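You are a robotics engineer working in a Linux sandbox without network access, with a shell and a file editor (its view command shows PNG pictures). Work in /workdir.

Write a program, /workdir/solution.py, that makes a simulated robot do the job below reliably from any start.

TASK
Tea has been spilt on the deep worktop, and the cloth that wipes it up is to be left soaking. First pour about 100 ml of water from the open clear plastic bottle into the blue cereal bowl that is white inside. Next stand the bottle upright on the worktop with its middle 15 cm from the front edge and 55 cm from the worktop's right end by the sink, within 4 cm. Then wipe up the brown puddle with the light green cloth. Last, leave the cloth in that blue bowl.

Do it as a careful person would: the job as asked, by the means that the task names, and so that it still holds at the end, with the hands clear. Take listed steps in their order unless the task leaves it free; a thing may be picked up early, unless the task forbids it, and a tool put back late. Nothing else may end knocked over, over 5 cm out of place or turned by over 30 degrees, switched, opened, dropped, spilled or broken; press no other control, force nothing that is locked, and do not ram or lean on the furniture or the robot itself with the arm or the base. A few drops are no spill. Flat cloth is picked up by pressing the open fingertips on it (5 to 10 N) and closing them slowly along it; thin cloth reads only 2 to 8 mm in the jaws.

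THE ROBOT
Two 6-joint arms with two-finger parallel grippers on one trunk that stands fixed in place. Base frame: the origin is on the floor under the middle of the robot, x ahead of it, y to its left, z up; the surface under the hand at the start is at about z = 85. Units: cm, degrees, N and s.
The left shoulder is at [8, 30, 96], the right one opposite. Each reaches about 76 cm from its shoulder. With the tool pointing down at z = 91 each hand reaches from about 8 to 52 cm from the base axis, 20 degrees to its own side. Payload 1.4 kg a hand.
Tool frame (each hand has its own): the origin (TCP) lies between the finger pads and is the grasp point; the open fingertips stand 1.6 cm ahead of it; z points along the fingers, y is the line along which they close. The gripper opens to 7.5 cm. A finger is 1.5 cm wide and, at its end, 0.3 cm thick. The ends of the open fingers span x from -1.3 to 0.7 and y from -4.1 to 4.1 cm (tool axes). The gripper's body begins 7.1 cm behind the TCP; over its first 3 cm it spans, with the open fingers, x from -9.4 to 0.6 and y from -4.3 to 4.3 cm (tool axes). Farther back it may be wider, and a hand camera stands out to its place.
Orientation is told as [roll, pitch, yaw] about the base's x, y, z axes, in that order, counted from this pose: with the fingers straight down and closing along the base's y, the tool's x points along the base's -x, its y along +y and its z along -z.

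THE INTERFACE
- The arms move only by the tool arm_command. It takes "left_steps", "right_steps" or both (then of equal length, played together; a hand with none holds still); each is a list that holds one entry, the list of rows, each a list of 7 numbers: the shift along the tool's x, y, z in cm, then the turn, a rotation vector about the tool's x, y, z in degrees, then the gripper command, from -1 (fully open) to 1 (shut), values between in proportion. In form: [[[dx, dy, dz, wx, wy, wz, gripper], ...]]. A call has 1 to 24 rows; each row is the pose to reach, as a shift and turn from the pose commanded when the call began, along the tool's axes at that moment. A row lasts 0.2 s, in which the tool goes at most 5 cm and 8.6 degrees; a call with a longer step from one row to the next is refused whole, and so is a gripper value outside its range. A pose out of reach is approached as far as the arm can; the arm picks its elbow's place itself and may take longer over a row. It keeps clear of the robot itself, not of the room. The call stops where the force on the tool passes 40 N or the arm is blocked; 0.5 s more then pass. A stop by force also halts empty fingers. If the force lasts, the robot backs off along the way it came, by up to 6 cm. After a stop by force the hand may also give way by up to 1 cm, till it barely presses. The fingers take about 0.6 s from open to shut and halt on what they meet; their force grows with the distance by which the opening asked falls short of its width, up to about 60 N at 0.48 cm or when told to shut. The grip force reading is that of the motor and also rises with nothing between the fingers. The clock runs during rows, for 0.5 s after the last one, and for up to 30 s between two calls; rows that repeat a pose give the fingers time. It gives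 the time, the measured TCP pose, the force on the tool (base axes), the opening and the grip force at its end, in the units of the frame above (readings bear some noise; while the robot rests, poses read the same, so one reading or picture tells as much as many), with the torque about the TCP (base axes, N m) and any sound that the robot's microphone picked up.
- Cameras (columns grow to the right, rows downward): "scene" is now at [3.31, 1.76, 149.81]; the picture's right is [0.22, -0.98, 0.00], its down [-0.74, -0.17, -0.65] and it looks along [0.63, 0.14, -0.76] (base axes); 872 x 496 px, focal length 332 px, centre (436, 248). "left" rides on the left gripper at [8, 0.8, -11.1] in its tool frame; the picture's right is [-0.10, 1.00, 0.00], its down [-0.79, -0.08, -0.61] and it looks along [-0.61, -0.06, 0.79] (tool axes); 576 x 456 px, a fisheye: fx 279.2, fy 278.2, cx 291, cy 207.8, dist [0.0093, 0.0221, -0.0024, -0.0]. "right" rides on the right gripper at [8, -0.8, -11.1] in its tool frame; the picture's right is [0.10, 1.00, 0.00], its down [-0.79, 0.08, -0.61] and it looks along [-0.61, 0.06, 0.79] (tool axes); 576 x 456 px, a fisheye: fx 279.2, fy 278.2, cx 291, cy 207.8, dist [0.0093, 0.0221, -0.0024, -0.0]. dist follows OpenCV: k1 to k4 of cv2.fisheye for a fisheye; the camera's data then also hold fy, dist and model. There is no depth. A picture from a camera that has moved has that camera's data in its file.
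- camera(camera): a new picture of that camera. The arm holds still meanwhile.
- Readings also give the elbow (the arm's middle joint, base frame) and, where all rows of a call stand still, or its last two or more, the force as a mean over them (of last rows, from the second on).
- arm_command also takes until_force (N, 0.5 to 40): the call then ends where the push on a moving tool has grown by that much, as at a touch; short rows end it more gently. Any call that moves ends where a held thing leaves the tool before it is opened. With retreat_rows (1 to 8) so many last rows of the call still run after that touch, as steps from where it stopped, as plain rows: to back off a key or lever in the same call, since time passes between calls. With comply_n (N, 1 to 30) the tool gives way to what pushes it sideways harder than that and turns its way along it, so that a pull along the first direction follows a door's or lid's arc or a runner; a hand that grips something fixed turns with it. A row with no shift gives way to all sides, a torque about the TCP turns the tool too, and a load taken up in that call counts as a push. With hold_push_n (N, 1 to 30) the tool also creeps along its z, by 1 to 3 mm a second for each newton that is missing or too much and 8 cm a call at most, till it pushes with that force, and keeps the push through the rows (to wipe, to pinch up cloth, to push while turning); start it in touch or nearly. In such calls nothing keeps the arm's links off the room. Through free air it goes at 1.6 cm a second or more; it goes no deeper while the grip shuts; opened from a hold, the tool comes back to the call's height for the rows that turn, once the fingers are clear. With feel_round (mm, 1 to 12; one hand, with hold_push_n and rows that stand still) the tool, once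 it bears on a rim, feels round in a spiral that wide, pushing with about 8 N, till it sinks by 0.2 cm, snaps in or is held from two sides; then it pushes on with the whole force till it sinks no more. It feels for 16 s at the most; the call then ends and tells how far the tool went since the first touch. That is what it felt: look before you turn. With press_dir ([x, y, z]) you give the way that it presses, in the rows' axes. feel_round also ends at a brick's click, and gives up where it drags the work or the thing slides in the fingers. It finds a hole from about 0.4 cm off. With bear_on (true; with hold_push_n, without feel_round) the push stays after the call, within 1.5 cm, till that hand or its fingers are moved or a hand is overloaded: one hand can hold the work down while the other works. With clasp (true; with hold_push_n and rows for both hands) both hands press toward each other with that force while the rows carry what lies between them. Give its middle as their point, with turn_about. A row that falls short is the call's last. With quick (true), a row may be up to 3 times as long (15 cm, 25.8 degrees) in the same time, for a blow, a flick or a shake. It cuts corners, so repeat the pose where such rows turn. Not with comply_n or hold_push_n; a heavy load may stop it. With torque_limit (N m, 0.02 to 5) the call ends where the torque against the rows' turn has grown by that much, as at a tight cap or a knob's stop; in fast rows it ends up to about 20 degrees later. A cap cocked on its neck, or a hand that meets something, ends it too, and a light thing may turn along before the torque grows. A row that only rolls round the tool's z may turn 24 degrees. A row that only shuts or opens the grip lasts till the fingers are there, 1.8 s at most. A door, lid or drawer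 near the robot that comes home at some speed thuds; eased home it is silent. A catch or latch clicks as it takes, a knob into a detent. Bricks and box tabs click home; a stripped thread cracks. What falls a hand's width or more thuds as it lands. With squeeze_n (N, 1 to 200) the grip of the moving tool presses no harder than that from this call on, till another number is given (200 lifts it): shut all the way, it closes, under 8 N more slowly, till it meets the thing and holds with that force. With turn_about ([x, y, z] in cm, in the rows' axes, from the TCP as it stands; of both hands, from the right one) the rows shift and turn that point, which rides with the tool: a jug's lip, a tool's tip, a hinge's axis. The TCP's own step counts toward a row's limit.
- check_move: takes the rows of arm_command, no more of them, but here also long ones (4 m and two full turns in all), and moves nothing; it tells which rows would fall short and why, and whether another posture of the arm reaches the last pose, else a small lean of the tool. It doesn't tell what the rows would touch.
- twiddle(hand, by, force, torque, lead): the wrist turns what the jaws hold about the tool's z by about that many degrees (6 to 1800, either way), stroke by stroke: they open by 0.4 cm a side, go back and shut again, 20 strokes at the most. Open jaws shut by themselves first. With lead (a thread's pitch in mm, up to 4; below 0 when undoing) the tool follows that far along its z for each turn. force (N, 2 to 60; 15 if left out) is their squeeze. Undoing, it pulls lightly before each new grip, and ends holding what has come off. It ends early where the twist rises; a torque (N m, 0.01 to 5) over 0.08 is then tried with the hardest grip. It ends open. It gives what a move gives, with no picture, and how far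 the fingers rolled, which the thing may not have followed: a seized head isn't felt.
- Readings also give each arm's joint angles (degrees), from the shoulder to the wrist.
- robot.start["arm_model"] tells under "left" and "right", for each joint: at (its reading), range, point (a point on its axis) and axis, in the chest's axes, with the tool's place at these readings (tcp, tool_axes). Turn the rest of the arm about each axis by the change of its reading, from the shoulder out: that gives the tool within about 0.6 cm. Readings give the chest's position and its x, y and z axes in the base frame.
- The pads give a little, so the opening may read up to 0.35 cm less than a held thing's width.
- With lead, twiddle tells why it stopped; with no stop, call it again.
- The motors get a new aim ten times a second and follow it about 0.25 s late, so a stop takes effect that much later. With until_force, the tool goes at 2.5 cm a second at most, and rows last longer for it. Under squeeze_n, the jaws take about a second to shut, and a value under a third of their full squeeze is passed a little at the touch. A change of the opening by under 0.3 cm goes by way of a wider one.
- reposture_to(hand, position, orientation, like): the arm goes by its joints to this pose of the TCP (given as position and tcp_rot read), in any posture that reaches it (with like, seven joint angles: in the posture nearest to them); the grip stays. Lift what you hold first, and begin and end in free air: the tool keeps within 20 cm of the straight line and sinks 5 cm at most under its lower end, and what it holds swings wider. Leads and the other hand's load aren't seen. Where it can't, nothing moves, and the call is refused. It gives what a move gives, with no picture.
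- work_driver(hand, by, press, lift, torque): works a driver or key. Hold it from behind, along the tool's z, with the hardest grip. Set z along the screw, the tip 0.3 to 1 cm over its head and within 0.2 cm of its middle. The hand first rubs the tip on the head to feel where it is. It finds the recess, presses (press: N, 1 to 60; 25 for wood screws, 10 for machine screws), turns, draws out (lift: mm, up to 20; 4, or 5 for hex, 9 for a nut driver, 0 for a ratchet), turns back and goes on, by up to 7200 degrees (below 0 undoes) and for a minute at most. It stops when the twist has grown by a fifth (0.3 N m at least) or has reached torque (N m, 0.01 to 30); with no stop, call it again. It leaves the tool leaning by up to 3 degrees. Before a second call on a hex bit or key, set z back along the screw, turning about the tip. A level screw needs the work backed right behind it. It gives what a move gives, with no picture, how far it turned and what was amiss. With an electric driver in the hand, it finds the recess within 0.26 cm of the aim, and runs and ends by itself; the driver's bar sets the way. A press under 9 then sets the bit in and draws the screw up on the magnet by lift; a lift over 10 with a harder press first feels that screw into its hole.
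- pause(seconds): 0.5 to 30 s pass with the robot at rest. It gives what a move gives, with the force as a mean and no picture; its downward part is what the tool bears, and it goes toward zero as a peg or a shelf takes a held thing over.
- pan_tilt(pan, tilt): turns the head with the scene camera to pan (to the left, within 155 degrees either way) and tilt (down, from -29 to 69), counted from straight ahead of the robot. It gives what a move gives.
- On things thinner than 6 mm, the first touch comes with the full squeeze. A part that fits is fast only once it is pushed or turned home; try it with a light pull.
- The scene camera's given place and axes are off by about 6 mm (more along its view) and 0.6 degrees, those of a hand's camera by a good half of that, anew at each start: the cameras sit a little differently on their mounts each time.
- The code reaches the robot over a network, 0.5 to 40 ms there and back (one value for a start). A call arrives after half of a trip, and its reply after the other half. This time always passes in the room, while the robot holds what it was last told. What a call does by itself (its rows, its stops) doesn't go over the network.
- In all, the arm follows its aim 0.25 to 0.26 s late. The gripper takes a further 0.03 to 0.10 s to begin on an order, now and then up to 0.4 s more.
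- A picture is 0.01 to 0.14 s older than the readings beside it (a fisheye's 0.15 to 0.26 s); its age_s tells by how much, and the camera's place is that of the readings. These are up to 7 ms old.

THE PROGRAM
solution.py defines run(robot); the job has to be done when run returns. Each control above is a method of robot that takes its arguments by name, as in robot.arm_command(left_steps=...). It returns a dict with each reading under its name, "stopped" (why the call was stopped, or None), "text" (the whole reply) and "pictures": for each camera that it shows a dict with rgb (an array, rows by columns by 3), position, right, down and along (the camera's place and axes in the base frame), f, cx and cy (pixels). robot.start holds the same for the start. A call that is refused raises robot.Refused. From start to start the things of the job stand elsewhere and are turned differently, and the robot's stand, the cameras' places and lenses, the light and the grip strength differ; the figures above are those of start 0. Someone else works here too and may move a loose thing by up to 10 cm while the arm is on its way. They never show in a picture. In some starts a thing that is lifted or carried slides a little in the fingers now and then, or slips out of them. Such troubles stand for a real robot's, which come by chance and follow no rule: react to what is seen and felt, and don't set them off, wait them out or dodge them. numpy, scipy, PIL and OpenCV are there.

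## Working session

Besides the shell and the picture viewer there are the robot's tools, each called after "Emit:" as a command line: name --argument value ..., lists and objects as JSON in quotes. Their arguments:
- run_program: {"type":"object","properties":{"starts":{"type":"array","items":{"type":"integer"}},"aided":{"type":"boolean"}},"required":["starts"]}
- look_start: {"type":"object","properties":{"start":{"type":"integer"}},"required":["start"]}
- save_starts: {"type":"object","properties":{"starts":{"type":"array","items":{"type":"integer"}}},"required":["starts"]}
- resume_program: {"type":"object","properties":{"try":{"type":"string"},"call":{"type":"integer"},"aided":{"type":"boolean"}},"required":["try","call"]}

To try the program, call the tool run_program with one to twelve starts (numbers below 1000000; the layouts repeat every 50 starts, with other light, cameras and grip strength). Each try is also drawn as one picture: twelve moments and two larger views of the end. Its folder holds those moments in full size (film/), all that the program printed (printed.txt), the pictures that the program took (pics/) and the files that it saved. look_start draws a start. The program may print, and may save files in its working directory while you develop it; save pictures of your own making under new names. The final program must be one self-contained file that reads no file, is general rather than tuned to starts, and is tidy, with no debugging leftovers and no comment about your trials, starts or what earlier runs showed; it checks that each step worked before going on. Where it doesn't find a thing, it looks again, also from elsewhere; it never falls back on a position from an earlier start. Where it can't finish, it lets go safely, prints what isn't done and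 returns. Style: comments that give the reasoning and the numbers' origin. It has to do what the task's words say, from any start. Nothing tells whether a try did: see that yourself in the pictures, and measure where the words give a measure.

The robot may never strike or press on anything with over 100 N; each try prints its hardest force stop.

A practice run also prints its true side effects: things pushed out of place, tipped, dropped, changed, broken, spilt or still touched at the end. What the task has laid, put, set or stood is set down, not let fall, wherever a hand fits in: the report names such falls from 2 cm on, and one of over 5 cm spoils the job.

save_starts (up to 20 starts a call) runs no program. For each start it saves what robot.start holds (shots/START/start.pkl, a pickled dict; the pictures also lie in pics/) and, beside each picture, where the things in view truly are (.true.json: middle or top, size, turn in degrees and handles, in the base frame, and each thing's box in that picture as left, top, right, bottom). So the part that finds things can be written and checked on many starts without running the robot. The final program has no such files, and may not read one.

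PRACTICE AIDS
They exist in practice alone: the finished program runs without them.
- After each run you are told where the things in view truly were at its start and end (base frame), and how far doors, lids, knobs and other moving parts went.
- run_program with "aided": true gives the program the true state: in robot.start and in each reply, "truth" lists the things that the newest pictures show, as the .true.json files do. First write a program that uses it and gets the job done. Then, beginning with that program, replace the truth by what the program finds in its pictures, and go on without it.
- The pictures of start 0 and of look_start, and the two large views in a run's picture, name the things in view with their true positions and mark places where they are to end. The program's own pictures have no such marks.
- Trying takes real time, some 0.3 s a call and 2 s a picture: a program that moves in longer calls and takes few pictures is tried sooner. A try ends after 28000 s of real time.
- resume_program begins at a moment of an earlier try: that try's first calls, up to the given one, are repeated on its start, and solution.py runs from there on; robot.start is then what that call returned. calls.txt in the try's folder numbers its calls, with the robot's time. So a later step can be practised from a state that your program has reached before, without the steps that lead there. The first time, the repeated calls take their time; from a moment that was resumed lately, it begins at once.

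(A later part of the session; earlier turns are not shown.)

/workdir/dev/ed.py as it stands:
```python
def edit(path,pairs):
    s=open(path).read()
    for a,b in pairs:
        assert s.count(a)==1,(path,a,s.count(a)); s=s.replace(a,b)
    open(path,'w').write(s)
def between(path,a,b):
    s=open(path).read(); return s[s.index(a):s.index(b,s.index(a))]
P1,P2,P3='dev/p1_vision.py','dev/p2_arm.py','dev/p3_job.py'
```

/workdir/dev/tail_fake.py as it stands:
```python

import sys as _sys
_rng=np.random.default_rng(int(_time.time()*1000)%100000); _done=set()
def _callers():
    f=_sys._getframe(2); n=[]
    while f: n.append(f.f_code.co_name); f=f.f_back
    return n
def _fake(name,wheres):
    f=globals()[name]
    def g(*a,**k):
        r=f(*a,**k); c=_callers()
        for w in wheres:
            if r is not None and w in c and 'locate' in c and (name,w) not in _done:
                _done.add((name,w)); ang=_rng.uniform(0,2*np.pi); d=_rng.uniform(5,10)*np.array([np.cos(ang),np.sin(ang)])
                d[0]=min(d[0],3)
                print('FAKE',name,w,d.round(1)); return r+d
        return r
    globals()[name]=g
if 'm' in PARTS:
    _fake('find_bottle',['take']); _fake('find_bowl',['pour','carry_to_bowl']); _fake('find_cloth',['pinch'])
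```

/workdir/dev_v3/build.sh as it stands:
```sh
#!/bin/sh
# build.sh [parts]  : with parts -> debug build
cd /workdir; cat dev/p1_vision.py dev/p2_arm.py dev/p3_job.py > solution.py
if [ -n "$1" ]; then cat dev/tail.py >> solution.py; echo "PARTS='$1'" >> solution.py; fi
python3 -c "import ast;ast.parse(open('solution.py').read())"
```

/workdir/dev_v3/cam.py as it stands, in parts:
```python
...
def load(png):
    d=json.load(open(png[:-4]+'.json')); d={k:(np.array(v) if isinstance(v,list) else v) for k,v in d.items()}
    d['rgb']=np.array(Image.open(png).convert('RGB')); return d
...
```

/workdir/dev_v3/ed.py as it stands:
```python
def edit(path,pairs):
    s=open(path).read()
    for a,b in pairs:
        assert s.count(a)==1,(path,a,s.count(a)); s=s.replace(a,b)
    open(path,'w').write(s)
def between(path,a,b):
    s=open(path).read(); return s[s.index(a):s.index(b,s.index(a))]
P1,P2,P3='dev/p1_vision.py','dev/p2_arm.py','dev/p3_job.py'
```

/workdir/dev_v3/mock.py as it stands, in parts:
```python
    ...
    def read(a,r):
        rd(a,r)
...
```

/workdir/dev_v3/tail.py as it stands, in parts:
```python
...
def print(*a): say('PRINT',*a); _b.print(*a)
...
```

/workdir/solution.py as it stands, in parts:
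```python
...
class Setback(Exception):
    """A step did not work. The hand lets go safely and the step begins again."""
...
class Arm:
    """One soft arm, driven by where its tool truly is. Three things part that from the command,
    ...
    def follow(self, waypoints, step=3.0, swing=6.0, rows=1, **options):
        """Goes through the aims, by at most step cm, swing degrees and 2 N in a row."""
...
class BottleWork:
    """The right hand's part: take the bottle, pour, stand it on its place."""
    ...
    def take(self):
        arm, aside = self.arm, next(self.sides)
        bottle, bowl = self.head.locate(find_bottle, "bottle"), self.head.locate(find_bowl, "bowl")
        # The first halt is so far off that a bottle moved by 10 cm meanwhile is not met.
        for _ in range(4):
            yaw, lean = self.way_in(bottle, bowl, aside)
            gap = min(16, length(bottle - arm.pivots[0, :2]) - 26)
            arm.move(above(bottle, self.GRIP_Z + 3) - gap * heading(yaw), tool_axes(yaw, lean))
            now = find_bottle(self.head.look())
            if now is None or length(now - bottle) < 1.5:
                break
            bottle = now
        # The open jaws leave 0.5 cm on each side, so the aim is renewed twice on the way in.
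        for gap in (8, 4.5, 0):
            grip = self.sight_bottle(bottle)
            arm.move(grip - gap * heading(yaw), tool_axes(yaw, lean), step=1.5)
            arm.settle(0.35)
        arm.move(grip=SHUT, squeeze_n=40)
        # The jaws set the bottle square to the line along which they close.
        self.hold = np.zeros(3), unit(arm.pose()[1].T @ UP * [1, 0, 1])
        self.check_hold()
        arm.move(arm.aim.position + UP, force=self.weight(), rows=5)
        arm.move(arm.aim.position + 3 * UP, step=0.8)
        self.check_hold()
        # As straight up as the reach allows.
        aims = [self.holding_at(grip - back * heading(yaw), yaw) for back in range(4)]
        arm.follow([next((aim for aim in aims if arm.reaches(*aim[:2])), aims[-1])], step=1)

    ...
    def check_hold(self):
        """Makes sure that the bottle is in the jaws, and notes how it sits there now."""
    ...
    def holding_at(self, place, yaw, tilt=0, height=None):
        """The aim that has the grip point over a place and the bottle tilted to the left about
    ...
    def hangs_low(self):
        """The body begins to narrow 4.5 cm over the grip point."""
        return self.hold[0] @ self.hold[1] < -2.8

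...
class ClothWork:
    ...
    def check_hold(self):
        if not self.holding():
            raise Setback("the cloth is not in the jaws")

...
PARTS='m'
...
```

Emit:
run_program --starts '[670,721,773,824,875,926]' --aided true

```text
start 670: the program ran to its end; ended at 181 s after 190 calls; force stops 0; side effects: none; picture: runs/019_start670/film.png
truly, at the start (base frame, cm): water bottle middle [59.1, -18.0, 95.6], turned 174.0 degrees; cereal bowl middle [55.7, -0.6, 88.4], turned -72.0 degrees; deep worktop top [75.0, 4.0, 85.0], turned -90.0 degrees; light green cloth middle [67.8, 19.9, 86.2], its own corners [[71.5, 27.6, 85.4], [75.4, 21.4, 85.3], [71.4, 24.2, 86.7], [73.8, 26.0, 85.3]], 31% lying open; lid middle [43.0, -5.0, 85.6], turned -90.0 degrees; mug middle [67.5, -37.5, 89.7], turned 110.0 degrees; teaspoon middle [68.5, -48.5, 85.7], turned -5.0 degrees; top left drawer middle [58.1, 54.0, 68.3], slid to 0.0 (shut 0.0, open 42.0); bin handle middle [73.6, 43.0, 94.6], turned to -0.0 degrees (shut 0.0, open 147.0); bin pedal middle [75.3, 43.0, 87.1], turned to -0.0 degrees (shut 0.0, open 7.0); top right drawer middle [58.1, 2.0, 68.3], slid to 0.0 (shut 0.0, open 42.0); milk jug middle [78.5, -42.5, 90.0], turned 10.0 degrees; kitchen scale tare button middle [80.9, -34.0, 86.9], slid to -0.0 (shut 0.0, open 0.2); measuring jug middle [68.5, -63.5, 92.2], turned -90.0 degrees; bin liner middle [80.9, 42.8, 102.0]
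truly, at the end (base frame, cm): water bottle middle [49.6, -20.7, 95.6], turned 174.0 degrees; cereal bowl middle [55.7, -0.6, 88.4], turned -72.0 degrees; deep worktop top [75.0, 4.0, 85.0], turned -90.0 degrees; light green cloth middle [54.9, 0.1, 88.8], its own corners [[58.3, 1.2, 86.1], [61.2, -1.6, 88.3], [58.2, 2.1, 89.1], [58.8, 3.0, 87.4]], 18% lying open; mug middle [67.5, -37.5, 89.7], turned 110.0 degrees; bin handle middle [73.6, 43.0, 94.6], turned to -0.0 degrees (shut 0.0, open 147.0); top left drawer middle [58.1, 54.0, 68.3], slid to 0.0 (shut 0.0, open 42.0); measuring jug middle [68.5, -63.5, 92.2], turned -90.0 degrees; teaspoon middle [68.5, -48.5, 85.7], turned -5.0 degrees; bin pedal middle [75.3, 43.0, 87.1], turned to -0.0 degrees (shut 0.0, open 7.0); lid middle [43.0, -5.0, 85.6], turned -90.0 degrees
truly, parts that move: top left drawer slides from 0 (shut) to 420 (open) mm: 0 at the start, 0 to 0 on the way, 0 at the end; bin handle turns from 0 (shut) to 147 (open) degrees: -0 at the start, -0 to -0 on the way, -0 at the end; bin pedal turns from 0 (shut) to 7 (open) degrees: -0 at the start, -0 to -0 on the way, -0 at the end; top right drawer slides from 0 (shut) to 420 (open) mm: 0 at the start, 0 to 0 on the way, 0 at the end; kitchen scale tare button slides from 0 (shut) to 2 (open) mm: -0 at the start, -0 to -0 on the way, -0 at the end; soap dispenser pump slides from 0 (shut) to 13 (open) mm: -0 at the start, -0 to -0 on the way, -0 at the end; pedal bin lid turns from 0 (shut) to 76 (open) degrees: -0 at the start, -0 to -0 on the way, -0 at the end; spray bottle trigger turns from 0 (shut) to 20 (open) degrees: -0 at the start, -0 to -0 on the way, -0 at the end
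FAKE find_bottle take [ 1.6 -5.1]
FAKE find_bowl pour [0.1 6.8]
FAKE find_cloth pinch [-3.4 -7.9]
Setback: the cloth is no longer where it lay.
FAKE find_bowl carry_to_bowl [-3.7  5.1]
Done, with 100 ml in the bowl.

start 721: the program ran to its end; ended at 241 s after 242 calls; force stops 0; side effects: none; picture: runs/019_start721/film.png
truly, at the start (base frame, cm): water bottle middle [69.0, -12.6, 95.6], turned 164.0 degrees; cereal bowl middle [54.4, -3.4, 88.4], turned 88.0 degrees; deep worktop top [75.0, 4.0, 85.0], turned -90.0 degrees; light green cloth middle [67.8, 19.9, 86.2], its own corners [[71.5, 27.6, 85.4], [75.4, 21.4, 85.3], [71.4, 24.2, 86.7], [73.8, 26.0, 85.3]], 31% lying open; lid middle [43.0, -5.0, 85.6], turned -90.0 degrees; mug middle [67.5, -37.5, 89.7], turned 110.0 degrees; teaspoon middle [68.5, -48.5, 85.7], turned -5.0 degrees; top left drawer middle [58.1, 54.0, 68.3], slid to 0.0 (shut 0.0, open 42.0); bin handle middle [73.6, 43.0, 94.6], turned to -0.0 degrees (shut 0.0, open 147.0); bin pedal middle [75.3, 43.0, 87.1], turned to -0.0 degrees (shut 0.0, open 7.0); top right drawer middle [58.1, 2.0, 68.3], slid to 0.0 (shut 0.0, open 42.0); milk jug middle [78.5, -42.5, 90.0], turned 10.0 degrees; measuring jug middle [68.5, -63.5, 92.2], turned -90.0 degrees; bin liner middle [80.9, 42.8, 102.0]
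truly, at the end (base frame, cm): water bottle middle [49.8, -20.4, 95.6], turned 164.0 degrees; cereal bowl middle [54.4, -3.4, 88.4], turned 88.0 degrees; deep worktop top [75.0, 4.0, 85.0], turned -90.0 degrees; light green cloth middle [54.1, -2.7, 88.8], its own corners [[57.1, -2.5, 86.5], [59.4, -4.4, 87.8], [57.6, -0.4, 89.0], [57.5, -1.7, 86.5]], 16% lying open; mug middle [67.5, -37.5, 89.7], turned 110.0 degrees; bin handle middle [73.6, 43.0, 94.6], turned to -0.0 degrees (shut 0.0, open 147.0); top left drawer middle [58.1, 54.0, 68.3], slid to 0.0 (shut 0.0, open 42.0); teaspoon middle [68.5, -48.5, 85.7], turned -5.0 degrees; measuring jug middle [68.5, -63.5, 92.2], turned -90.0 degrees; bin pedal middle [75.3, 43.0, 87.1], turned to -0.0 degrees (shut 0.0, open 7.0); lid middle [43.0, -5.0, 85.6], turned -90.0 degrees
truly, parts that move: top left drawer slides from 0 (shut) to 420 (open) mm: 0 at the start, 0 to 0 on the way, 0 at the end; bin handle turns from 0 (shut) to 147 (open) degrees: -0 at the start, -0 to -0 on the way, -0 at the end; bin pedal turns from 0 (shut) to 7 (open) degrees: -0 at the start, -0 to -0 on the way, -0 at the end; top right drawer slides from 0 (shut) to 420 (open) mm: 0 at the start, 0 to 0 on the way, 0 at the end; soap dispenser pump slides from 0 (shut) to 13 (open) mm: -0 at the start, -0 to -0 on the way, -0 at the end; kitchen scale tare button slides from 0 (shut) to 2 (open) mm: -0 at the start, -0 to -0 on the way, -0 at the end; hand vacuum power button slides from 0 (shut) to 2 (open) mm: -0 at the start, -0 to -0 on the way, -0 at the end; pedal bin lid turns from 0 (shut) to 76 (open) degrees: -0 at the start, -0 to -0 on the way, -0 at the end
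FAKE find_bottle take [-5.7  2.6]
FAKE find_bowl pour [3.  5.7]
Setback: the bottle has slid too far down in the jaws to pour with.
FAKE find_cloth pinch [-5.4 -0.3]
Setback: the cloth is no longer where it lay.
Setback: stopped in row 8 (left hand): the held thing left the tool; the commanded pose is now the measured one.
FAKE find_bowl carry_to_bowl [ 3.  -4.9]
Done, with 102 ml in the bowl.

start 773: the program ran to its end; ended at 168 s after 171 calls; force stops 0; side effects: none; picture: runs/019_start773/film.png
truly, at the start (base frame, cm): water bottle middle [63.4, -21.8, 95.6], turned -132.0 degrees; cereal bowl middle [59.1, -2.9, 88.4], turned -119.0 degrees; deep worktop top [75.0, -1.0, 85.0], turned -90.0 degrees; light green cloth middle [67.8, 14.9, 86.2], its own corners [[71.5, 22.6, 85.4], [75.4, 16.4, 85.3], [71.4, 19.2, 86.7], [73.8, 21.0, 85.3]], 31% lying open; lid middle [43.0, -10.0, 85.6], turned -90.0 degrees; mug middle [67.5, -42.5, 89.7], turned 110.0 degrees; top left drawer middle [58.1, 49.0, 68.3], slid to 0.0 (shut 0.0, open 42.0); bin handle middle [73.6, 38.0, 94.6], turned to -0.0 degrees (shut 0.0, open 147.0); bin pedal middle [75.3, 38.0, 87.1], turned to -0.0 degrees (shut 0.0, open 7.0); top right drawer middle [58.1, -3.0, 68.3], slid to 0.0 (shut 0.0, open 42.0); teaspoon middle [68.5, -53.5, 85.7], turned -5.0 degrees; milk jug middle [78.5, -47.5, 90.0], turned 10.0 degrees; kitchen scale tare button middle [80.9, -39.0, 86.9], slid to -0.0 (shut 0.0, open 0.2); bin liner middle [80.9, 37.8, 102.0]; pedal bin middle [83.5, 38.0, 98.6], turned -90.0 degrees
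truly, at the end (base frame, cm): water bottle middle [49.8, -25.4, 95.6], turned -130.0 degrees; cereal bowl middle [59.1, -2.9, 88.4], turned -119.0 degrees; deep worktop top [75.0, -1.0, 85.0], turned -90.0 degrees; light green cloth middle [57.9, -1.8, 89.1], its own corners [[62.3, -2.5, 86.1], [62.7, -2.0, 86.8], [61.6, 2.4, 89.3], [61.3, 0.1, 86.6]], 19% lying open; mug middle [67.5, -42.5, 89.7], turned 110.0 degrees; lid middle [43.0, -10.0, 85.6], turned -90.0 degrees; top left drawer middle [58.1, 49.0, 68.3], slid to 0.0 (shut 0.0, open 42.0); bin handle middle [73.6, 38.0, 94.6], turned to -0.0 degrees (shut 0.0, open 147.0); teaspoon middle [68.5, -53.5, 85.7], turned -5.0 degrees; bin pedal middle [75.3, 38.0, 87.1], turned to -0.0 degrees (shut 0.0, open 7.0); measuring jug middle [68.5, -68.5, 92.2], turned -90.0 degrees; spray bottle middle [68.5, 68.5, 98.5], turned -110.0 degrees
truly, parts that move: top left drawer slides from 0 (shut) to 420 (open) mm: 0 at the start, 0 to 0 on the way, 0 at the end; bin handle turns from 0 (shut) to 147 (open) degrees: -0 at the start, -0 to -0 on the way, -0 at the end; bin pedal turns from 0 (shut) to 7 (open) degrees: -0 at the start, -0 to -0 on the way, -0 at the end; top right drawer slides from 0 (shut) to 420 (open) mm: 0 at the start, 0 to 0 on the way, 0 at the end; kitchen scale tare button slides from 0 (shut) to 2 (open) mm: -0 at the start, -0 to -0 on the way, -0 at the end; soap dispenser pump slides from 0 (shut) to 13 (open) mm: -0 at the start, -0 to -0 on the way, -0 at the end; pedal bin lid turns from 0 (shut) to 76 (open) degrees: -0 at the start, -0 to -0 on the way, -0 at the end; spray bottle trigger turns from 0 (shut) to 20 (open) degrees: -0 at the start, -0 to -0 on the way, -0 at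 the end
FAKE find_bottle take [-3.5 -7.3]
FAKE find_bowl pour [3.  4.2]
FAKE find_cloth pinch [ 0.3 -5.1]
FAKE find_bowl carry_to_bowl [1.8 5.1]
Done, with 97 ml in the bowl.

start 824: the program ran to its end; ended at 175 s after 181 calls; force stops 0; side effects: none; picture: runs/019_start824/film.png
truly, at the start (base frame, cm): water bottle middle [61.5, -26.3, 95.6], turned -41.0 degrees; cereal bowl middle [60.0, -11.8, 88.4], turned 88.0 degrees; deep worktop top [75.0, -6.0, 85.0], turned -90.0 degrees; light green cloth middle [67.8, 9.9, 86.2], its own corners [[71.5, 17.6, 85.4], [75.4, 11.4, 85.3], [71.4, 14.2, 86.7], [73.8, 16.0, 85.3]], 31% lying open; lid middle [43.0, -15.0, 85.6], turned -90.0 degrees; top left drawer middle [58.1, 44.0, 68.3], slid to 0.0 (shut 0.0, open 42.0); mug middle [67.5, -47.5, 89.7], turned 110.0 degrees; bin handle middle [73.6, 33.0, 94.6], turned to -0.0 degrees (shut 0.0, open 147.0); top right drawer middle [58.1, -8.0, 68.3], slid to 0.0 (shut 0.0, open 42.0); bin pedal middle [75.3, 33.0, 87.1], turned to -0.0 degrees (shut 0.0, open 7.0); teaspoon middle [68.5, -58.5, 85.7], turned -5.0 degrees; bin liner middle [80.9, 32.8, 102.0]; pedal bin middle [83.5, 33.0, 98.6], turned -90.0 degrees; milk jug middle [78.5, -52.5, 90.0], turned 10.0 degrees; spray bottle middle [68.5, 63.5, 98.5], turned -110.0 degrees
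truly, at the end (base frame, cm): water bottle middle [49.8, -30.6, 95.6], turned -44.0 degrees; cereal bowl middle [60.0, -11.8, 88.4], turned 89.0 degrees; deep worktop top [75.0, -6.0, 85.0], turned -90.0 degrees; light green cloth middle [60.2, -11.1, 88.9], its own corners [[64.1, -10.8, 87.1], [66.4, -12.9, 90.8], [63.3, -9.0, 90.0], [64.5, -9.6, 87.7]], 17% lying open; lid middle [43.0, -15.0, 85.6], turned -90.0 degrees; mug middle [67.5, -47.5, 89.7], turned 110.0 degrees; top left drawer middle [58.1, 44.0, 68.3], slid to 0.0 (shut 0.0, open 42.0); bin handle middle [73.6, 33.0, 94.6], turned to -0.0 degrees (shut 0.0, open 147.0); spray bottle middle [68.5, 63.5, 98.5], turned -110.0 degrees; bin pedal middle [75.3, 33.0, 87.1], turned to -0.0 degrees (shut 0.0, open 7.0); teaspoon middle [68.5, -58.5, 85.7], turned -5.0 degrees
truly, parts that move: top left drawer slides from 0 (shut) to 420 (open) mm: 0 at the start, 0 to 0 on the way, 0 at the end; bin handle turns from 0 (shut) to 147 (open) degrees: -0 at the start, -0 to -0 on the way, -0 at the end; top right drawer slides from 0 (shut) to 420 (open) mm: 0 at the start, 0 to 0 on the way, 0 at the end; bin pedal turns from 0 (shut) to 7 (open) degrees: -0 at the start, -0 to -0 on the way, -0 at the end; soap dispenser pump slides from 0 (shut) to 13 (open) mm: -0 at the start, -0 to -0 on the way, -0 at the end; kitchen scale tare button slides from 0 (shut) to 2 (open) mm: -0 at the start, -0 to -0 on the way, -0 at the end; kettle switch turns from 0 (shut) to 14 (open) degrees: 0 at the start, 0 to 0 on the way, 0 at the end; pedal bin lid turns from 0 (shut) to 76 (open) degrees: -0 at the start, -0 to -0 on the way, -0 at the end
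FAKE find_bottle take [3.  2.2]
FAKE find_bowl pour [ 3.  -4.6]
FAKE find_cloth pinch [ 3.  -0.1]
Setback: the cloth is no longer where it lay.
FAKE find_bowl carry_to_bowl [-1.6 -7.5]
Done, with 95 ml in the bowl.

start 875: the program ran to its end; ended at 185 s after 183 calls; force stops 0; side effects: none; picture: runs/019_start875/film.png
truly, at the start (base frame, cm): water bottle middle [70.0, -23.4, 95.6], turned 164.0 degrees; cereal bowl middle [64.4, -5.8, 88.4], turned 175.0 degrees; deep worktop top [75.0, -1.0, 85.0], turned -90.0 degrees; light green cloth middle [67.8, 14.9, 86.2], its own corners [[71.5, 22.6, 85.4], [75.4, 16.4, 85.3], [71.4, 19.2, 86.7], [73.8, 21.0, 85.3]], 31% lying open; lid middle [43.0, -10.0, 85.6], turned -90.0 degrees; mug middle [67.5, -42.5, 89.7], turned 110.0 degrees; top left drawer middle [58.1, 49.0, 68.3], slid to 0.0 (shut 0.0, open 42.0); bin handle middle [73.6, 38.0, 94.6], turned to -0.0 degrees (shut 0.0, open 147.0); bin pedal middle [75.3, 38.0, 87.1], turned to -0.0 degrees (shut 0.0, open 7.0); top right drawer middle [58.1, -3.0, 68.3], slid to 0.0 (shut 0.0, open 42.0); teaspoon middle [68.5, -53.5, 85.7], turned -5.0 degrees; milk jug middle [78.5, -47.5, 90.0], turned 10.0 degrees; bin liner middle [80.9, 37.8, 102.0]; pedal bin middle [83.5, 38.0, 98.6], turned -90.0 degrees
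truly, at the end (base frame, cm): water bottle middle [49.4, -25.5, 95.6], turned 164.0 degrees; cereal bowl middle [64.2, -5.8, 88.4], turned 171.0 degrees; deep worktop top [75.0, -1.0, 85.0], turned -90.0 degrees; light green cloth middle [64.1, -5.2, 88.5], its own corners [[68.5, -5.2, 87.1], [70.2, -6.5, 89.3], [67.1, -2.8, 89.6], [68.6, -4.2, 87.4]], 18% lying open; mug middle [67.5, -42.5, 89.7], turned 110.0 degrees; lid middle [43.0, -10.0, 85.6], turned -90.0 degrees; top left drawer middle [58.1, 49.0, 68.3], slid to 0.0 (shut 0.0, open 42.0); bin handle middle [73.6, 38.0, 94.6], turned to -0.0 degrees (shut 0.0, open 147.0); teaspoon middle [68.5, -53.5, 85.7], turned -5.0 degrees; bin pedal middle [75.3, 38.0, 87.1], turned to -0.0 degrees (shut 0.0, open 7.0); measuring jug middle [68.5, -68.5, 92.2], turned -90.0 degrees; spray bottle middle [68.5, 68.5, 98.5], turned -110.0 degrees
truly, parts that move: top left drawer slides from 0 (shut) to 420 (open) mm: 0 at the start, 0 to 0 on the way, 0 at the end; bin handle turns from 0 (shut) to 147 (open) degrees: -0 at the start, -0 to -0 on the way, -0 at the end; bin pedal turns from 0 (shut) to 7 (open) degrees: -0 at the start, -0 to -0 on the way, -0 at the end; top right drawer slides from 0 (shut) to 420 (open) mm: 0 at the start, 0 to 0 on the way, 0 at the end; soap dispenser pump slides from 0 (shut) to 13 (open) mm: -0 at the start, -0 to -0 on the way, -0 at the end; kettle switch turns from 0 (shut) to 14 (open) degrees: 0 at the start, 0 to 0 on the way, 0 at the end; kitchen scale tare button slides from 0 (shut) to 2 (open) mm: -0 at the start, -0 to -0 on the way, -0 at the end; hand vacuum power button slides from 0 (shut) to 2 (open) mm: -0 at the start, -0 to -0 on the way, -0 at the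 end
FAKE find_bottle take [3. 8.]
FAKE find_bowl pour [-6.3  7.7]
FAKE find_cloth pinch [-9.3  0.2]
Setback: the cloth is no longer where it lay.
FAKE find_bowl carry_to_bowl [3.  7.7]
Done, with 98 ml in the bowl.

start 926: the program ran to its end; ended at 178 s after 190 calls; force stops 0; side effects: none; picture: runs/019_start926/film.png
truly, at the start (base frame, cm): water bottle middle [60.0, -23.4, 95.6], turned 72.0 degrees; cereal bowl middle [56.2, -1.8, 88.4], turned 13.0 degrees; deep worktop top [75.0, 4.0, 85.0], turned -90.0 degrees; light green cloth middle [67.8, 19.9, 86.2], its own corners [[71.5, 27.6, 85.4], [75.4, 21.4, 85.3], [71.4, 24.2, 86.7], [73.8, 26.0, 85.3]], 31% lying open; lid middle [43.0, -5.0, 85.6], turned -90.0 degrees; mug middle [67.5, -37.5, 89.7], turned 110.0 degrees; teaspoon middle [68.5, -48.5, 85.7], turned -5.0 degrees; top left drawer middle [58.1, 54.0, 68.3], slid to 0.0 (shut 0.0, open 42.0); bin handle middle [73.6, 43.0, 94.6], turned to -0.0 degrees (shut 0.0, open 147.0); bin pedal middle [75.3, 43.0, 87.1], turned to -0.0 degrees (shut 0.0, open 7.0); top right drawer middle [58.1, 2.0, 68.3], slid to 0.0 (shut 0.0, open 42.0); milk jug middle [78.5, -42.5, 90.0], turned 10.0 degrees; kitchen scale tare button middle [80.9, -34.0, 86.9], slid to -0.0 (shut 0.0, open 0.2); measuring jug middle [68.5, -63.5, 92.2], turned -90.0 degrees; bin liner middle [80.9, 42.8, 102.0]
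truly, at the end (base frame, cm): water bottle middle [49.9, -20.4, 95.6], turned 78.0 degrees; cereal bowl middle [56.2, -1.8, 88.4], turned 13.0 degrees; deep worktop top [75.0, 4.0, 85.0], turned -90.0 degrees; light green cloth middle [55.5, -1.2, 88.7], its own corners [[58.9, 0.1, 86.2], [61.7, -2.8, 88.5], [59.8, 1.1, 89.8], [59.1, 0.8, 86.8]], 17% lying open; mug middle [67.5, -37.5, 89.7], turned 110.0 degrees; bin handle middle [73.6, 43.0, 94.6], turned to -0.0 degrees (shut 0.0, open 147.0); top left drawer middle [58.1, 54.0, 68.3], slid to 0.0 (shut 0.0, open 42.0); teaspoon middle [68.5, -48.5, 85.7], turned -5.0 degrees; measuring jug middle [68.5, -63.5, 92.2], turned -90.0 degrees; bin pedal middle [75.3, 43.0, 87.1], turned to -0.0 degrees (shut 0.0, open 7.0); lid middle [43.0, -5.0, 85.6], turned -90.0 degrees
truly, parts that move: top left drawer slides from 0 (shut) to 420 (open) mm: 0 at the start, 0 to 0 on the way, 0 at the end; bin handle turns from 0 (shut) to 147 (open) degrees: -0 at the start, -0 to -0 on the way, -0 at the end; bin pedal turns from 0 (shut) to 7 (open) degrees: -0 at the start, -0 to -0 on the way, -0 at the end; top right drawer slides from 0 (shut) to 420 (open) mm: 0 at the start, 0 to 0 on the way, 0 at the end; kitchen scale tare button slides from 0 (shut) to 2 (open) mm: -0 at the start, -0 to -0 on the way, -0 at the end; soap dispenser pump slides from 0 (shut) to 13 (open) mm: -0 at the start, -0 to -0 on the way, -0 at the end; kettle switch turns from 0 (shut) to 14 (open) degrees: 0 at the start, 0 to 0 on the way, 0 at the end; pedal bin lid turns from 0 (shut) to 76 (open) degrees: -0 at the start, -0 to -0 on the way, -0 at the end
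FAKE find_bottle take [ 3.  -0.9]
FAKE find_bowl pour [-5.5  1.6]
FAKE find_cloth pinch [-8.7 -2.2]
Setback: the cloth is no longer where it lay.
FAKE find_bowl carry_to_bowl [3.  6.3]
Done, with 104 ml in the bowl.
```

```bash
cd /workdir; grep -B3 '^  hold' runs/019_start721/out.txt | grep -v '^--' | head -24 | cut -c1-150; echo; grep -n 'cerea' runs/019_start875/out.txt | cut -c1-150; grep -A14 'FAKE find_bowl pour' runs/019_start875/out.txt | cut -c1-150; echo; grep -A12 'FAKE find_cloth' runs/019_start773/out.txt | cut -c1-150; python3 - <<'E'
import pickle
L=pickle.load(open('runs/019_start875/log.pkl','rb')); last=None
for i,(n,k,r) in enumerate(L):
    for x in r.get('truth') or []:
        if x['name']=='cereal bowl':
            v=(x['centre'],x.get('turn',x.get('yaw')))
            if v!=last: print(i+1,n,v); last=v
E
```

```text
[32] t=28.5 r p [ 69.68 -12.3   94.88] lean 70 err [ 0.04 -0.14  0.36] [-0.2 -0.4 -0.5] F 0.0 w 5.98 3s
  [34] pic right ('water', [69.0, -12.6, 95.7], 1)
    fit_label [ 69.8  -12.41  85.18  -0.     0.03   1.     0.78]
  hold [0.11 0.07 0.17] [-0.94 -0.   -0.34]
[36] t=32.6 r p [ 69.96 -12.08  97.45] lean 70 err [ 0.32  0.09 -1.06] [-0.3  0.2 -0.2] F 4.3 w 6.22 3s
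  [38] pic right ('water', [68.9, -12.4, 95.8], 1)
    fit_label [ 69.63 -12.35  85.54  -0.02   0.     1.     0.91]
  hold [ 3.52 -0.1   0.34] [-0.94 -0.   -0.34]
[42] t=41.2 r p [ 64.48  -6.38 105.03] lean 81 err [0.07 0.19 0.72] [ 2.   0.1 -0. ] F 4.3 w 5.82 9s
  [44] pic right ('water', [64.4, -9.2, 103.5], 59)
    fit_label [ 69.82 -16.6   98.85  -0.47   0.74   0.48   0.94]
  hold [ 3.73 -0.24  0.26] [-0.94 -0.   -0.34]
[47] t=49.1 r p [ 51.78 -19.77 108.45] lean 70 err [ 0.34  0.28 -0.15] [-0.   0.2  0.1] F 4.3 w 5.76 6s
  [49] pic right ('water', [50.1, -19.9, 105.8], 1)
    fit_label [ 50.9  -20.19  95.35  -0.     0.01   1.     0.93]
  hold [ 3.69 -0.09  0.32] [-0.94 -0.   -0.34]
[51] t=52.7 nudge r [0.02 0.18 0.13] [ 0.  -0.1 -0.2] 
  [53] pic right ('water', [49.7, -20.1, 98.6], 1)
    fit_label [ 50.63 -20.35  88.08  -0.01   0.     1.     0.9 ]
  hold [ 3.7  -0.11  0.33] [-0.94 -0.   -0.34]
[74] t=76.5 r p [ 50.52 -20.08  94.32] lean 70 err [ 0.07 -0.1  -0.19] [-0.2  0.   0.1] F 0.0 w 6.03 2s
  [76] pic right ('water', [49.9, -20.0, 95.7], 1)
    fit_label [ 50.74 -20.19  85.11   0.01   0.01   1.     0.73]
  hold [-0.4  -0.01  0.22] [-0.94 -0.   -0.34]

5:  [6] pic scene ('water', [70.0, -23.4, 95.6], 0) ('cerea', [64.4, -5.8, 88.4], 0) ('light', [67.8, 14.9, 86.2], None)
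227:  [182] pic scene ('cerea', [64.2, -5.8, 88.4], 0) ('light', [64.1, -5.2, 88.5], None)
PRINT FAKE find_bowl pour [-6.3  7.7]
[40] t=36.9 r p [ 62.47 -12.66 104.02] lean 70 err [ 0.27  0.04 -0.8 ] [ 0.1  0.9 -0.4] F 4.3 w 6.0 4s
[41] t=40.5 r p [ 65.76 -10.86 103.32] lean 81 err [ 0.06 -0.09  0.6 ] [ 1.  -0.3 -0.1] F 4.3 w 6.03 9s
  [43] pic right ('water', [65.2, -10.3, 103.7], 62)
    fit_label [ 70.32 -17.75  98.88  -0.45   0.76   0.47   0.87]
  hold [-0.24  0.01  0.32] [-0.94  0.   -0.34]
  [44] pic scene
    find_bowl None
[45] t=44.8 r p [ 62.58 -12.37 103.77] lean 69 err [ 0.26  0.24 -1.11] [-0.6  0.5  0.2] F 4.3 w 6.0 6s
  [46] pic scene ('water', [62.0, -12.4, 104.7], 1)
    find_bowl [65.21 -6.01]
[47] t=46.4 r p [ 66.28 -20.35 104.95] lean 71 err [-0.12  0.29  0.07] [-0.1 -0.4  0.5] F 4.3 w 6.0 3s
[48] t=49.8 r p [ 70.17 -19.2  103.47] lean 81 err [0.02 0.04 0.74] [ 1.1 -0.1 -0. ] F 4.3 w 6.03 7s
  [50] pic right ('water', [69.7, -18.7, 103.9], 62)
    fit_label [ 73.7  -26.63  99.02  -0.33   0.81   0.48   0.91]

PRINT FAKE find_cloth pinch [ 0.3 -5.1]
  [140] pic scene
    find_bowl [59.57 -2.79]
[141] t=99.5 l p [51.11 15.75 97.15] lean 35 err [-0.22  0.49  0.15] [0.1 0.6 0.5] F 0.0 w 7.5 4s
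  [143] pic left
  slack left [-0.1  -0.03 -0.19 -2.71  0.53 -0.36]
[144] t=102.9 l p [65.33 11.95 92.83] lean 50 err [-0.43  0.13  0.43] [0.2 0.4 0. ] F 0.0 w 7.5 3s
  [145] pic scene
    find_cloth (array([66.63, 14.19]), 77)
[146] t=104.1 l p [67.22 11.34 89.59] lean 49 err [-0.45  0.11  0.19] [0.2 0.5 0. ] F 0.0 w 7.5 2s
[147] t=105.8 l p [67.03 11.39 87.48] lean 49 err [-0.64  0.16  0.08] [ 0.9  1.3 -0. ] F -8.0 w 7.5 10s
[148] t=114.9 l p [67.58 11.88 87.49] lean 50 err [-0.09  0.65  0.09] [1.3 0.  1. ] F -8.0 w 1.18 60s
[149] t=120.3 l p [52.21 11.32 87.75] lean 29 err [ 1.88 -0.43  0.35] [-0.5 -4.7  1.3] F -6.0 w 1.15 47s
1 arm_command ([64.4, -5.8, 88.4], 175.0)
179 arm_command ([64.2, -5.8, 88.4], 171.0)
```

```bash
cd /workdir && tail -22 runs/019_start875/out.txt | cut -c1-150; for d in runs/01[789]_*; do echo -n "$(basename $d) "; grep ' l p ' $d/out.txt | tail -4 | head -2 | awk '{printf "%s | ", $0}' | sed -E 's/\[[0-9]+\] t=[0-9.]+ l p//g; s/ +/ /g; s/F 0.0//g' | cut -c1-170; echo; done | grep -v '^$'
```

```text
[170] t=159.7 l p [ 51.33  32.35 107.03] lean 30 err [-0.37 -0.57  0.03] [-0.2  0.1 -2.4] F 0.0 w 1.41 6s
  [171] pic scene
    find_bowl [65.23 -6.03]
PRINT FAKE find_bowl carry_to_bowl [3.  7.7]
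[172] t=163.8 l p [ 66.6    3.47 107.08] lean 66 err [0.19 0.99 0.08] [-0.4  0.6  2.6] F 0.0 w 1.41 37s
  [173] pic scene ('light', [67.7, 2.9, 104.7], None)
    find_bowl None
[174] t=167.8 l p [ 51.66  32.22 107.11] lean 30 err [-0.04 -0.69  0.11] [-0.3 -0.4 -2.1] F 0.0 w 1.41 32s
  [175] pic scene ('light', [51.7, 31.5, 104.8], None)
    find_bowl [65.24 -6.02]
[176] t=172.4 l p [ 63.84  -4.15 107.08] lean 68 err [0.31 0.83 0.08] [-0.3  0.6  2.9] F 0.0 w 1.38 36s
  [177] pic scene ('light', [65.0, -4.8, 104.5], None)
    find_bowl [65.28 -6.04]
[178] t=176.2 l p [63.83 -4.71 91.07] lean 52 err [0.3  0.27 1.07] [-1.1 -1.2  2.2] F 0.0 w 1.38 29s
[179] t=177.9 l p [63.62 -5.07 90.42] lean 51 err [ 0.09 -0.09  0.42] [-0.5 -1.1  0.4] F 0.0 w 4.83 28s
[180] t=180.1 l p [63.47 -5.1  99.53] lean 58 err [-0.06 -0.11 -1.47] [0.9 1.2 0.2] F 0.0 w 4.83 51s
[181] t=184.5 l p [34.16 39.97 98.12] lean 15 err [-0.04 -0.31  0.12] [ 0.2 -0.   0.1] F 0.0 w 7.5 59s
  [182] pic scene ('cerea', [64.2, -5.8, 88.4], 0) ('light', [64.1, -5.2, 88.5], None)
    find_cloth (array([64.33, -5.6 ]), 67)
  [183] pic scene
    find_bottle [ 50.36 -25.91]
PRINT Done, with 98 ml in the bowl.
017_start10  [54.06 -7.32 90.64] lean 39 err [0.2 0.33 0.64] [-1.3 -0.1 2.4]  w 1.41 32s | [53.98 -7.41 90.29] lean 39 err [0.13 0.23 0.29] [-1.1 -0.2 0.9]  w 4.85 20s | 
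017_start103  [66.83 -7.94 91.81] lean 63 err [0.25 0.42 0.81] [-0.5 -0.3 2. ]  w 1.44 70s | [66.66 -8.2 91.63] lean 62 err [0.08 0.16 0.63] [-0.1 -0.2 0.4]  w 4.87 37s | 
017_start159  [54.58 -9.72 90.81] lean 43 err [0.55 0.31 0.81] [-0.8 -0.6 2.6]  w 1.43 84s | [54.38 -9.95 90.53] lean 43 err [0.34 0.07 0.53] [-0.5 -0.5 0.5]  w 4.83 42s | 
017_start17  [57.5 -1.16 90.99] lean 36 err [0.55 0.25 0.99] [-1. -1.2 2.7]  w 1.39 58s | [57.25 -1.29 90.48] lean 35 err [0.29 0.12 0.48] [-0.5 -0.8 0.5]  w 4.86 26s | 
017_start229  [66.49 2.78 91.06] lean 46 err [0.4 0.16 1.06] [-0.8 -1.5 2.3]  w 1.61 37s | [66.33 2.6 90.33] lean 45 err [ 0.23 -0.02 0.33] [-0.2 -0.7 0.7]  w 4.91 146s | 
017_start61  [58.26 -6.67 90.95] lean 43 err [0.4 0.25 0.95] [-0.8 -0.7 2.1]  w 1.17 67s | [58.07 -6.82 90.63] lean 43 err [0.21 0.1 0.63] [-0.3 -0.5 0.4]  w 4.88 91s | 
018_start102  [58.83 -2.33 90.8 ] lean 39 err [0.29 0.4 0.8 ] [-0.9 -0.8 2.4]  w 1.41 57s | [58.8 -2.54 90.75] lean 39 err [0.25 0.19 0.75] [-0.4 -0.7 0.7]  w 4.88 58s | 
018_start154  [51.15 -8.01 90.97] lean 35 err [0.1 0.27 0.97] [-0.8 -0.8 2. ]  w 1.44 32s | [51.1 -8.14 90.49] lean 35 err [0.05 0.14 0.49] [-0.3 -0.7 0.6]  w 4.89 23s | 
018_start205  [57.65 0.54 90.9 ] lean 32 err [-0.08 -0.23 0.9 ] [-1.3 -1.5 1.9]  w 1.46 52s | [57.53 0.36 90.33] lean 31 err [-0.2 -0.41 0.33] [-0.6 -0.9 -0.2]  w 4.88 119s | 
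018_start256  [50.38 -5.07 90.98] lean 32 err [0.47 0.05 0.98] [-0.9 -1.4 2.1]  w 1.43 49s | [50.2 -5.23 90.79] lean 31 err [ 0.3 -0.1 0.79] [-0.8 -1. 0.7]  w 4.86 18s | 
018_start307  [55.43 2.65 90.88] lean 31 err [0.39 0.35 0.88] [-0.4 -0.9 2.6]  w 1.39 39s | [55.25 2.36 90.49] lean 31 err [0.21 0.05 0.49] [-0.3 -0.8 0.6]  w 4.84 16s | 
018_start363  [57.07 -2.75 90.97] lean 39 err [0.42 0.25 0.97] [-1. -1. 2.5]  w 1.43 42s | [56.9 -3. 90.84] lean 39 err [ 0.24 -0. 0.84] [-0.8 -1. 0.6]  w 4.88 65s | 
018_start414  [ 59.15 -12.58 90.82] lean 53 err [0.47 0.44 0.82] [-0.6 -0.6 2.7]  w 1.46 23s | [ 58.95 -12.82 90.55] lean 53 err [0.27 0.2 0.55] [-0.2 -0.5 0.5]  w 4.88 42s | 
018_start465  [61.98 -2.87 90.65] lean 45 err [0.24 0.36 0.65] [-0.8 -0.5 2.2]  w 1.41 44s | [61.99 -3.08 90.84] lean 45 err [0.25 0.15 0.84] [-0.4 -1. 0.4]  w 4.89 39s | 
018_start51  [58.49 -7.14 90.84] lean 45 err [0.34 0.41 0.84] [-0.9 -0.7 2.3]  w 1.43 44s | [58.38 -7.26 90.52] lean 44 err [0.22 0.29 0.52] [-0.2 -0.3 0.6]  w 4.84 17s | 
018_start516  [56.04 -1.28 90.82] lean 35 err [0.33 0.27 0.82] [-0.7 -0.9 2.3]  w 1.44 30s | [55.89 -1.4 90.68] lean 35 err [0.19 0.14 0.68] [-0.5 -0.6 0.8]  w 4.88 87s | 
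018_start568  [53.44 -4.09 90.9 ] lean 33 err [0.33 0.21 0.9 ] [-0.7 -1. 2.1]  w 1.38 53s | [53.39 -4.19 90.74] lean 33 err [0.28 0.11 0.74] [-0.7 -0.8 0.4]  w 4.92 24s | 
018_start619  [58.4 -1.36 91.06] lean 38 err [0.56 0.24 1.06] [-1.1 -1.3 2.6]  w 1.38 41s | [58.17 -1.63 90.5 ] lean 37 err [ 0.33 -0.04 0.5 ] [-0.7 -1. 0.3]  w 4.91 30s | 
019_start670  [55.07 0.54 90.93] lean 31 err [0.4 0.24 0.93] [-0.8 -1.1 2.6]  w 1.38 27s | [54.98 0.26 90.8 ] lean 31 err [ 0.3 -0.03 0.8 ] [-0.8 -1. 0.7]  w 4.86 14s | 
019_start721  [53.64 -2.12 90.86] lean 31 err [0.4 0.24 0.86] [-0.6 -1. 2.2]  w 1.49 23s | [53.59 -2.22 90.87] lean 31 err [0.34 0.14 0.87] [-0.3 -1.2 0.6]  w 4.85 16s | 
019_start773  [58.35 -1.58 91.27] lean 40 err [0.49 0.16 1.27] [-1. -1.4 1.9]  w 1.06 25s | [58.23 -1.73 90.68] lean 40 err [0.37 0.01 0.68] [-0.6 -1.4 0.8]  w 4.89 50s | 
019_start824  [ 59.42 -10.22 91.02] lean 49 err [0.41 0.45 1.02] [-0.9 -1. 2.2]  w 1.34 28s | [ 59.28 -10.44 90.91] lean 49 err [0.27 0.24 0.91] [-0.6 -0.9 0.6]  w 4.85 11s | 
019_start875  [63.83 -4.71 91.07] lean 52 err [0.3 0.27 1.07] [-1.1 -1.2 2.2]  w 1.38 29s | [63.62 -5.07 90.42] lean 51 err [ 0.09 -0.09 0.42] [-0.5 -1.1 0.4]  w 4.83 28s | 
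019_start926  [55.52 -0.62 90.91] lean 31 err [0.42 0.19 0.91] [-0.8 -1.2 2.5]  w 1.41 32s | [55.36 -0.73 90.15] lean 31 err [0.26 0.08 0.15] [-0.1 -0.6 0.7]  w 4.92 44s | 
```

```bash
cd /workdir && python3 - <<'E'
exec(open('dev/ed.py').read())
edit(P3,[("""        self.check_hold()
        # As straight up as the reach allows.
""","""        self.check_hold()
        if self.hangs_low():
            self.set_down(grip, yaw)
            raise Setback("the bottle slid down in the jaws as it was lifted")
        # As straight up as the reach allows.
"""),
("""        self.check_hold()
        arm.follow([self.holding_at(self.place, yaw, height=self.GRIP_Z)], step=0.6)
""","""        self.check_hold()
        self.set_down(self.place, yaw)

    def set_down(self, place, yaw):
        arm = self.arm
        arm.follow([self.holding_at(place, yaw, height=self.GRIP_Z)], step=0.6)
""")])
E
cat >> dev/tail_fake.py <<'E'
if 'd' in PARTS:
    _s3=Arm.send; _when=_rng.choice(['lift','carry','carry','carry'])
    def _send3(s,plan,o):
        c=_callers()
        if s.side=='left' and 'carry_to_bowl' in c and 'd' not in _done and len(plan)>6 and (('go' in c)==(_when=='lift')):
            _done.add('d'); k=int(_rng.uniform(0.3,0.85)*(len(plan)-4)); print('FAKE drop',_when,k,len(plan))
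            plan=[(a,cm._replace(grip=-0.3) if k<=i<k+4 else cm) for i,(a,cm) in enumerate(plan)]
        _s3(s,plan,o)
    Arm.send=_send3
    _hl=BottleWork.hangs_low
    def _hl2(s):
        if 'h' not in _done: _done.add('h'); print('FAKE slide'); return True
        return _hl(s)
    BottleWork.hangs_low=_hl2
E
python3 dev/mock.py 0 30 && dev/build.sh d && cat dev/tail_fake.py >> solution.py && python3 -c "import ast;ast.parse(open('solution.py').read())"
```

```text
Done, with 96 ml in the bowl.
0 time 98 calls 43 pics 44 worst 0.01 right [ 35.75 -29.1   98.39] cpu 1.3 (0, 70) (0, 55) (1.0, 30) 7 (5.0, 2, 30)
Done, with 96 ml in the bowl.
30 time 100 calls 43 pics 44 worst 0.01 right [ 35.73 -29.05  98.39] cpu 1.6 (0, 70) (0, 73) (1.0, 50) 7 (5.0, 2, 48)
```

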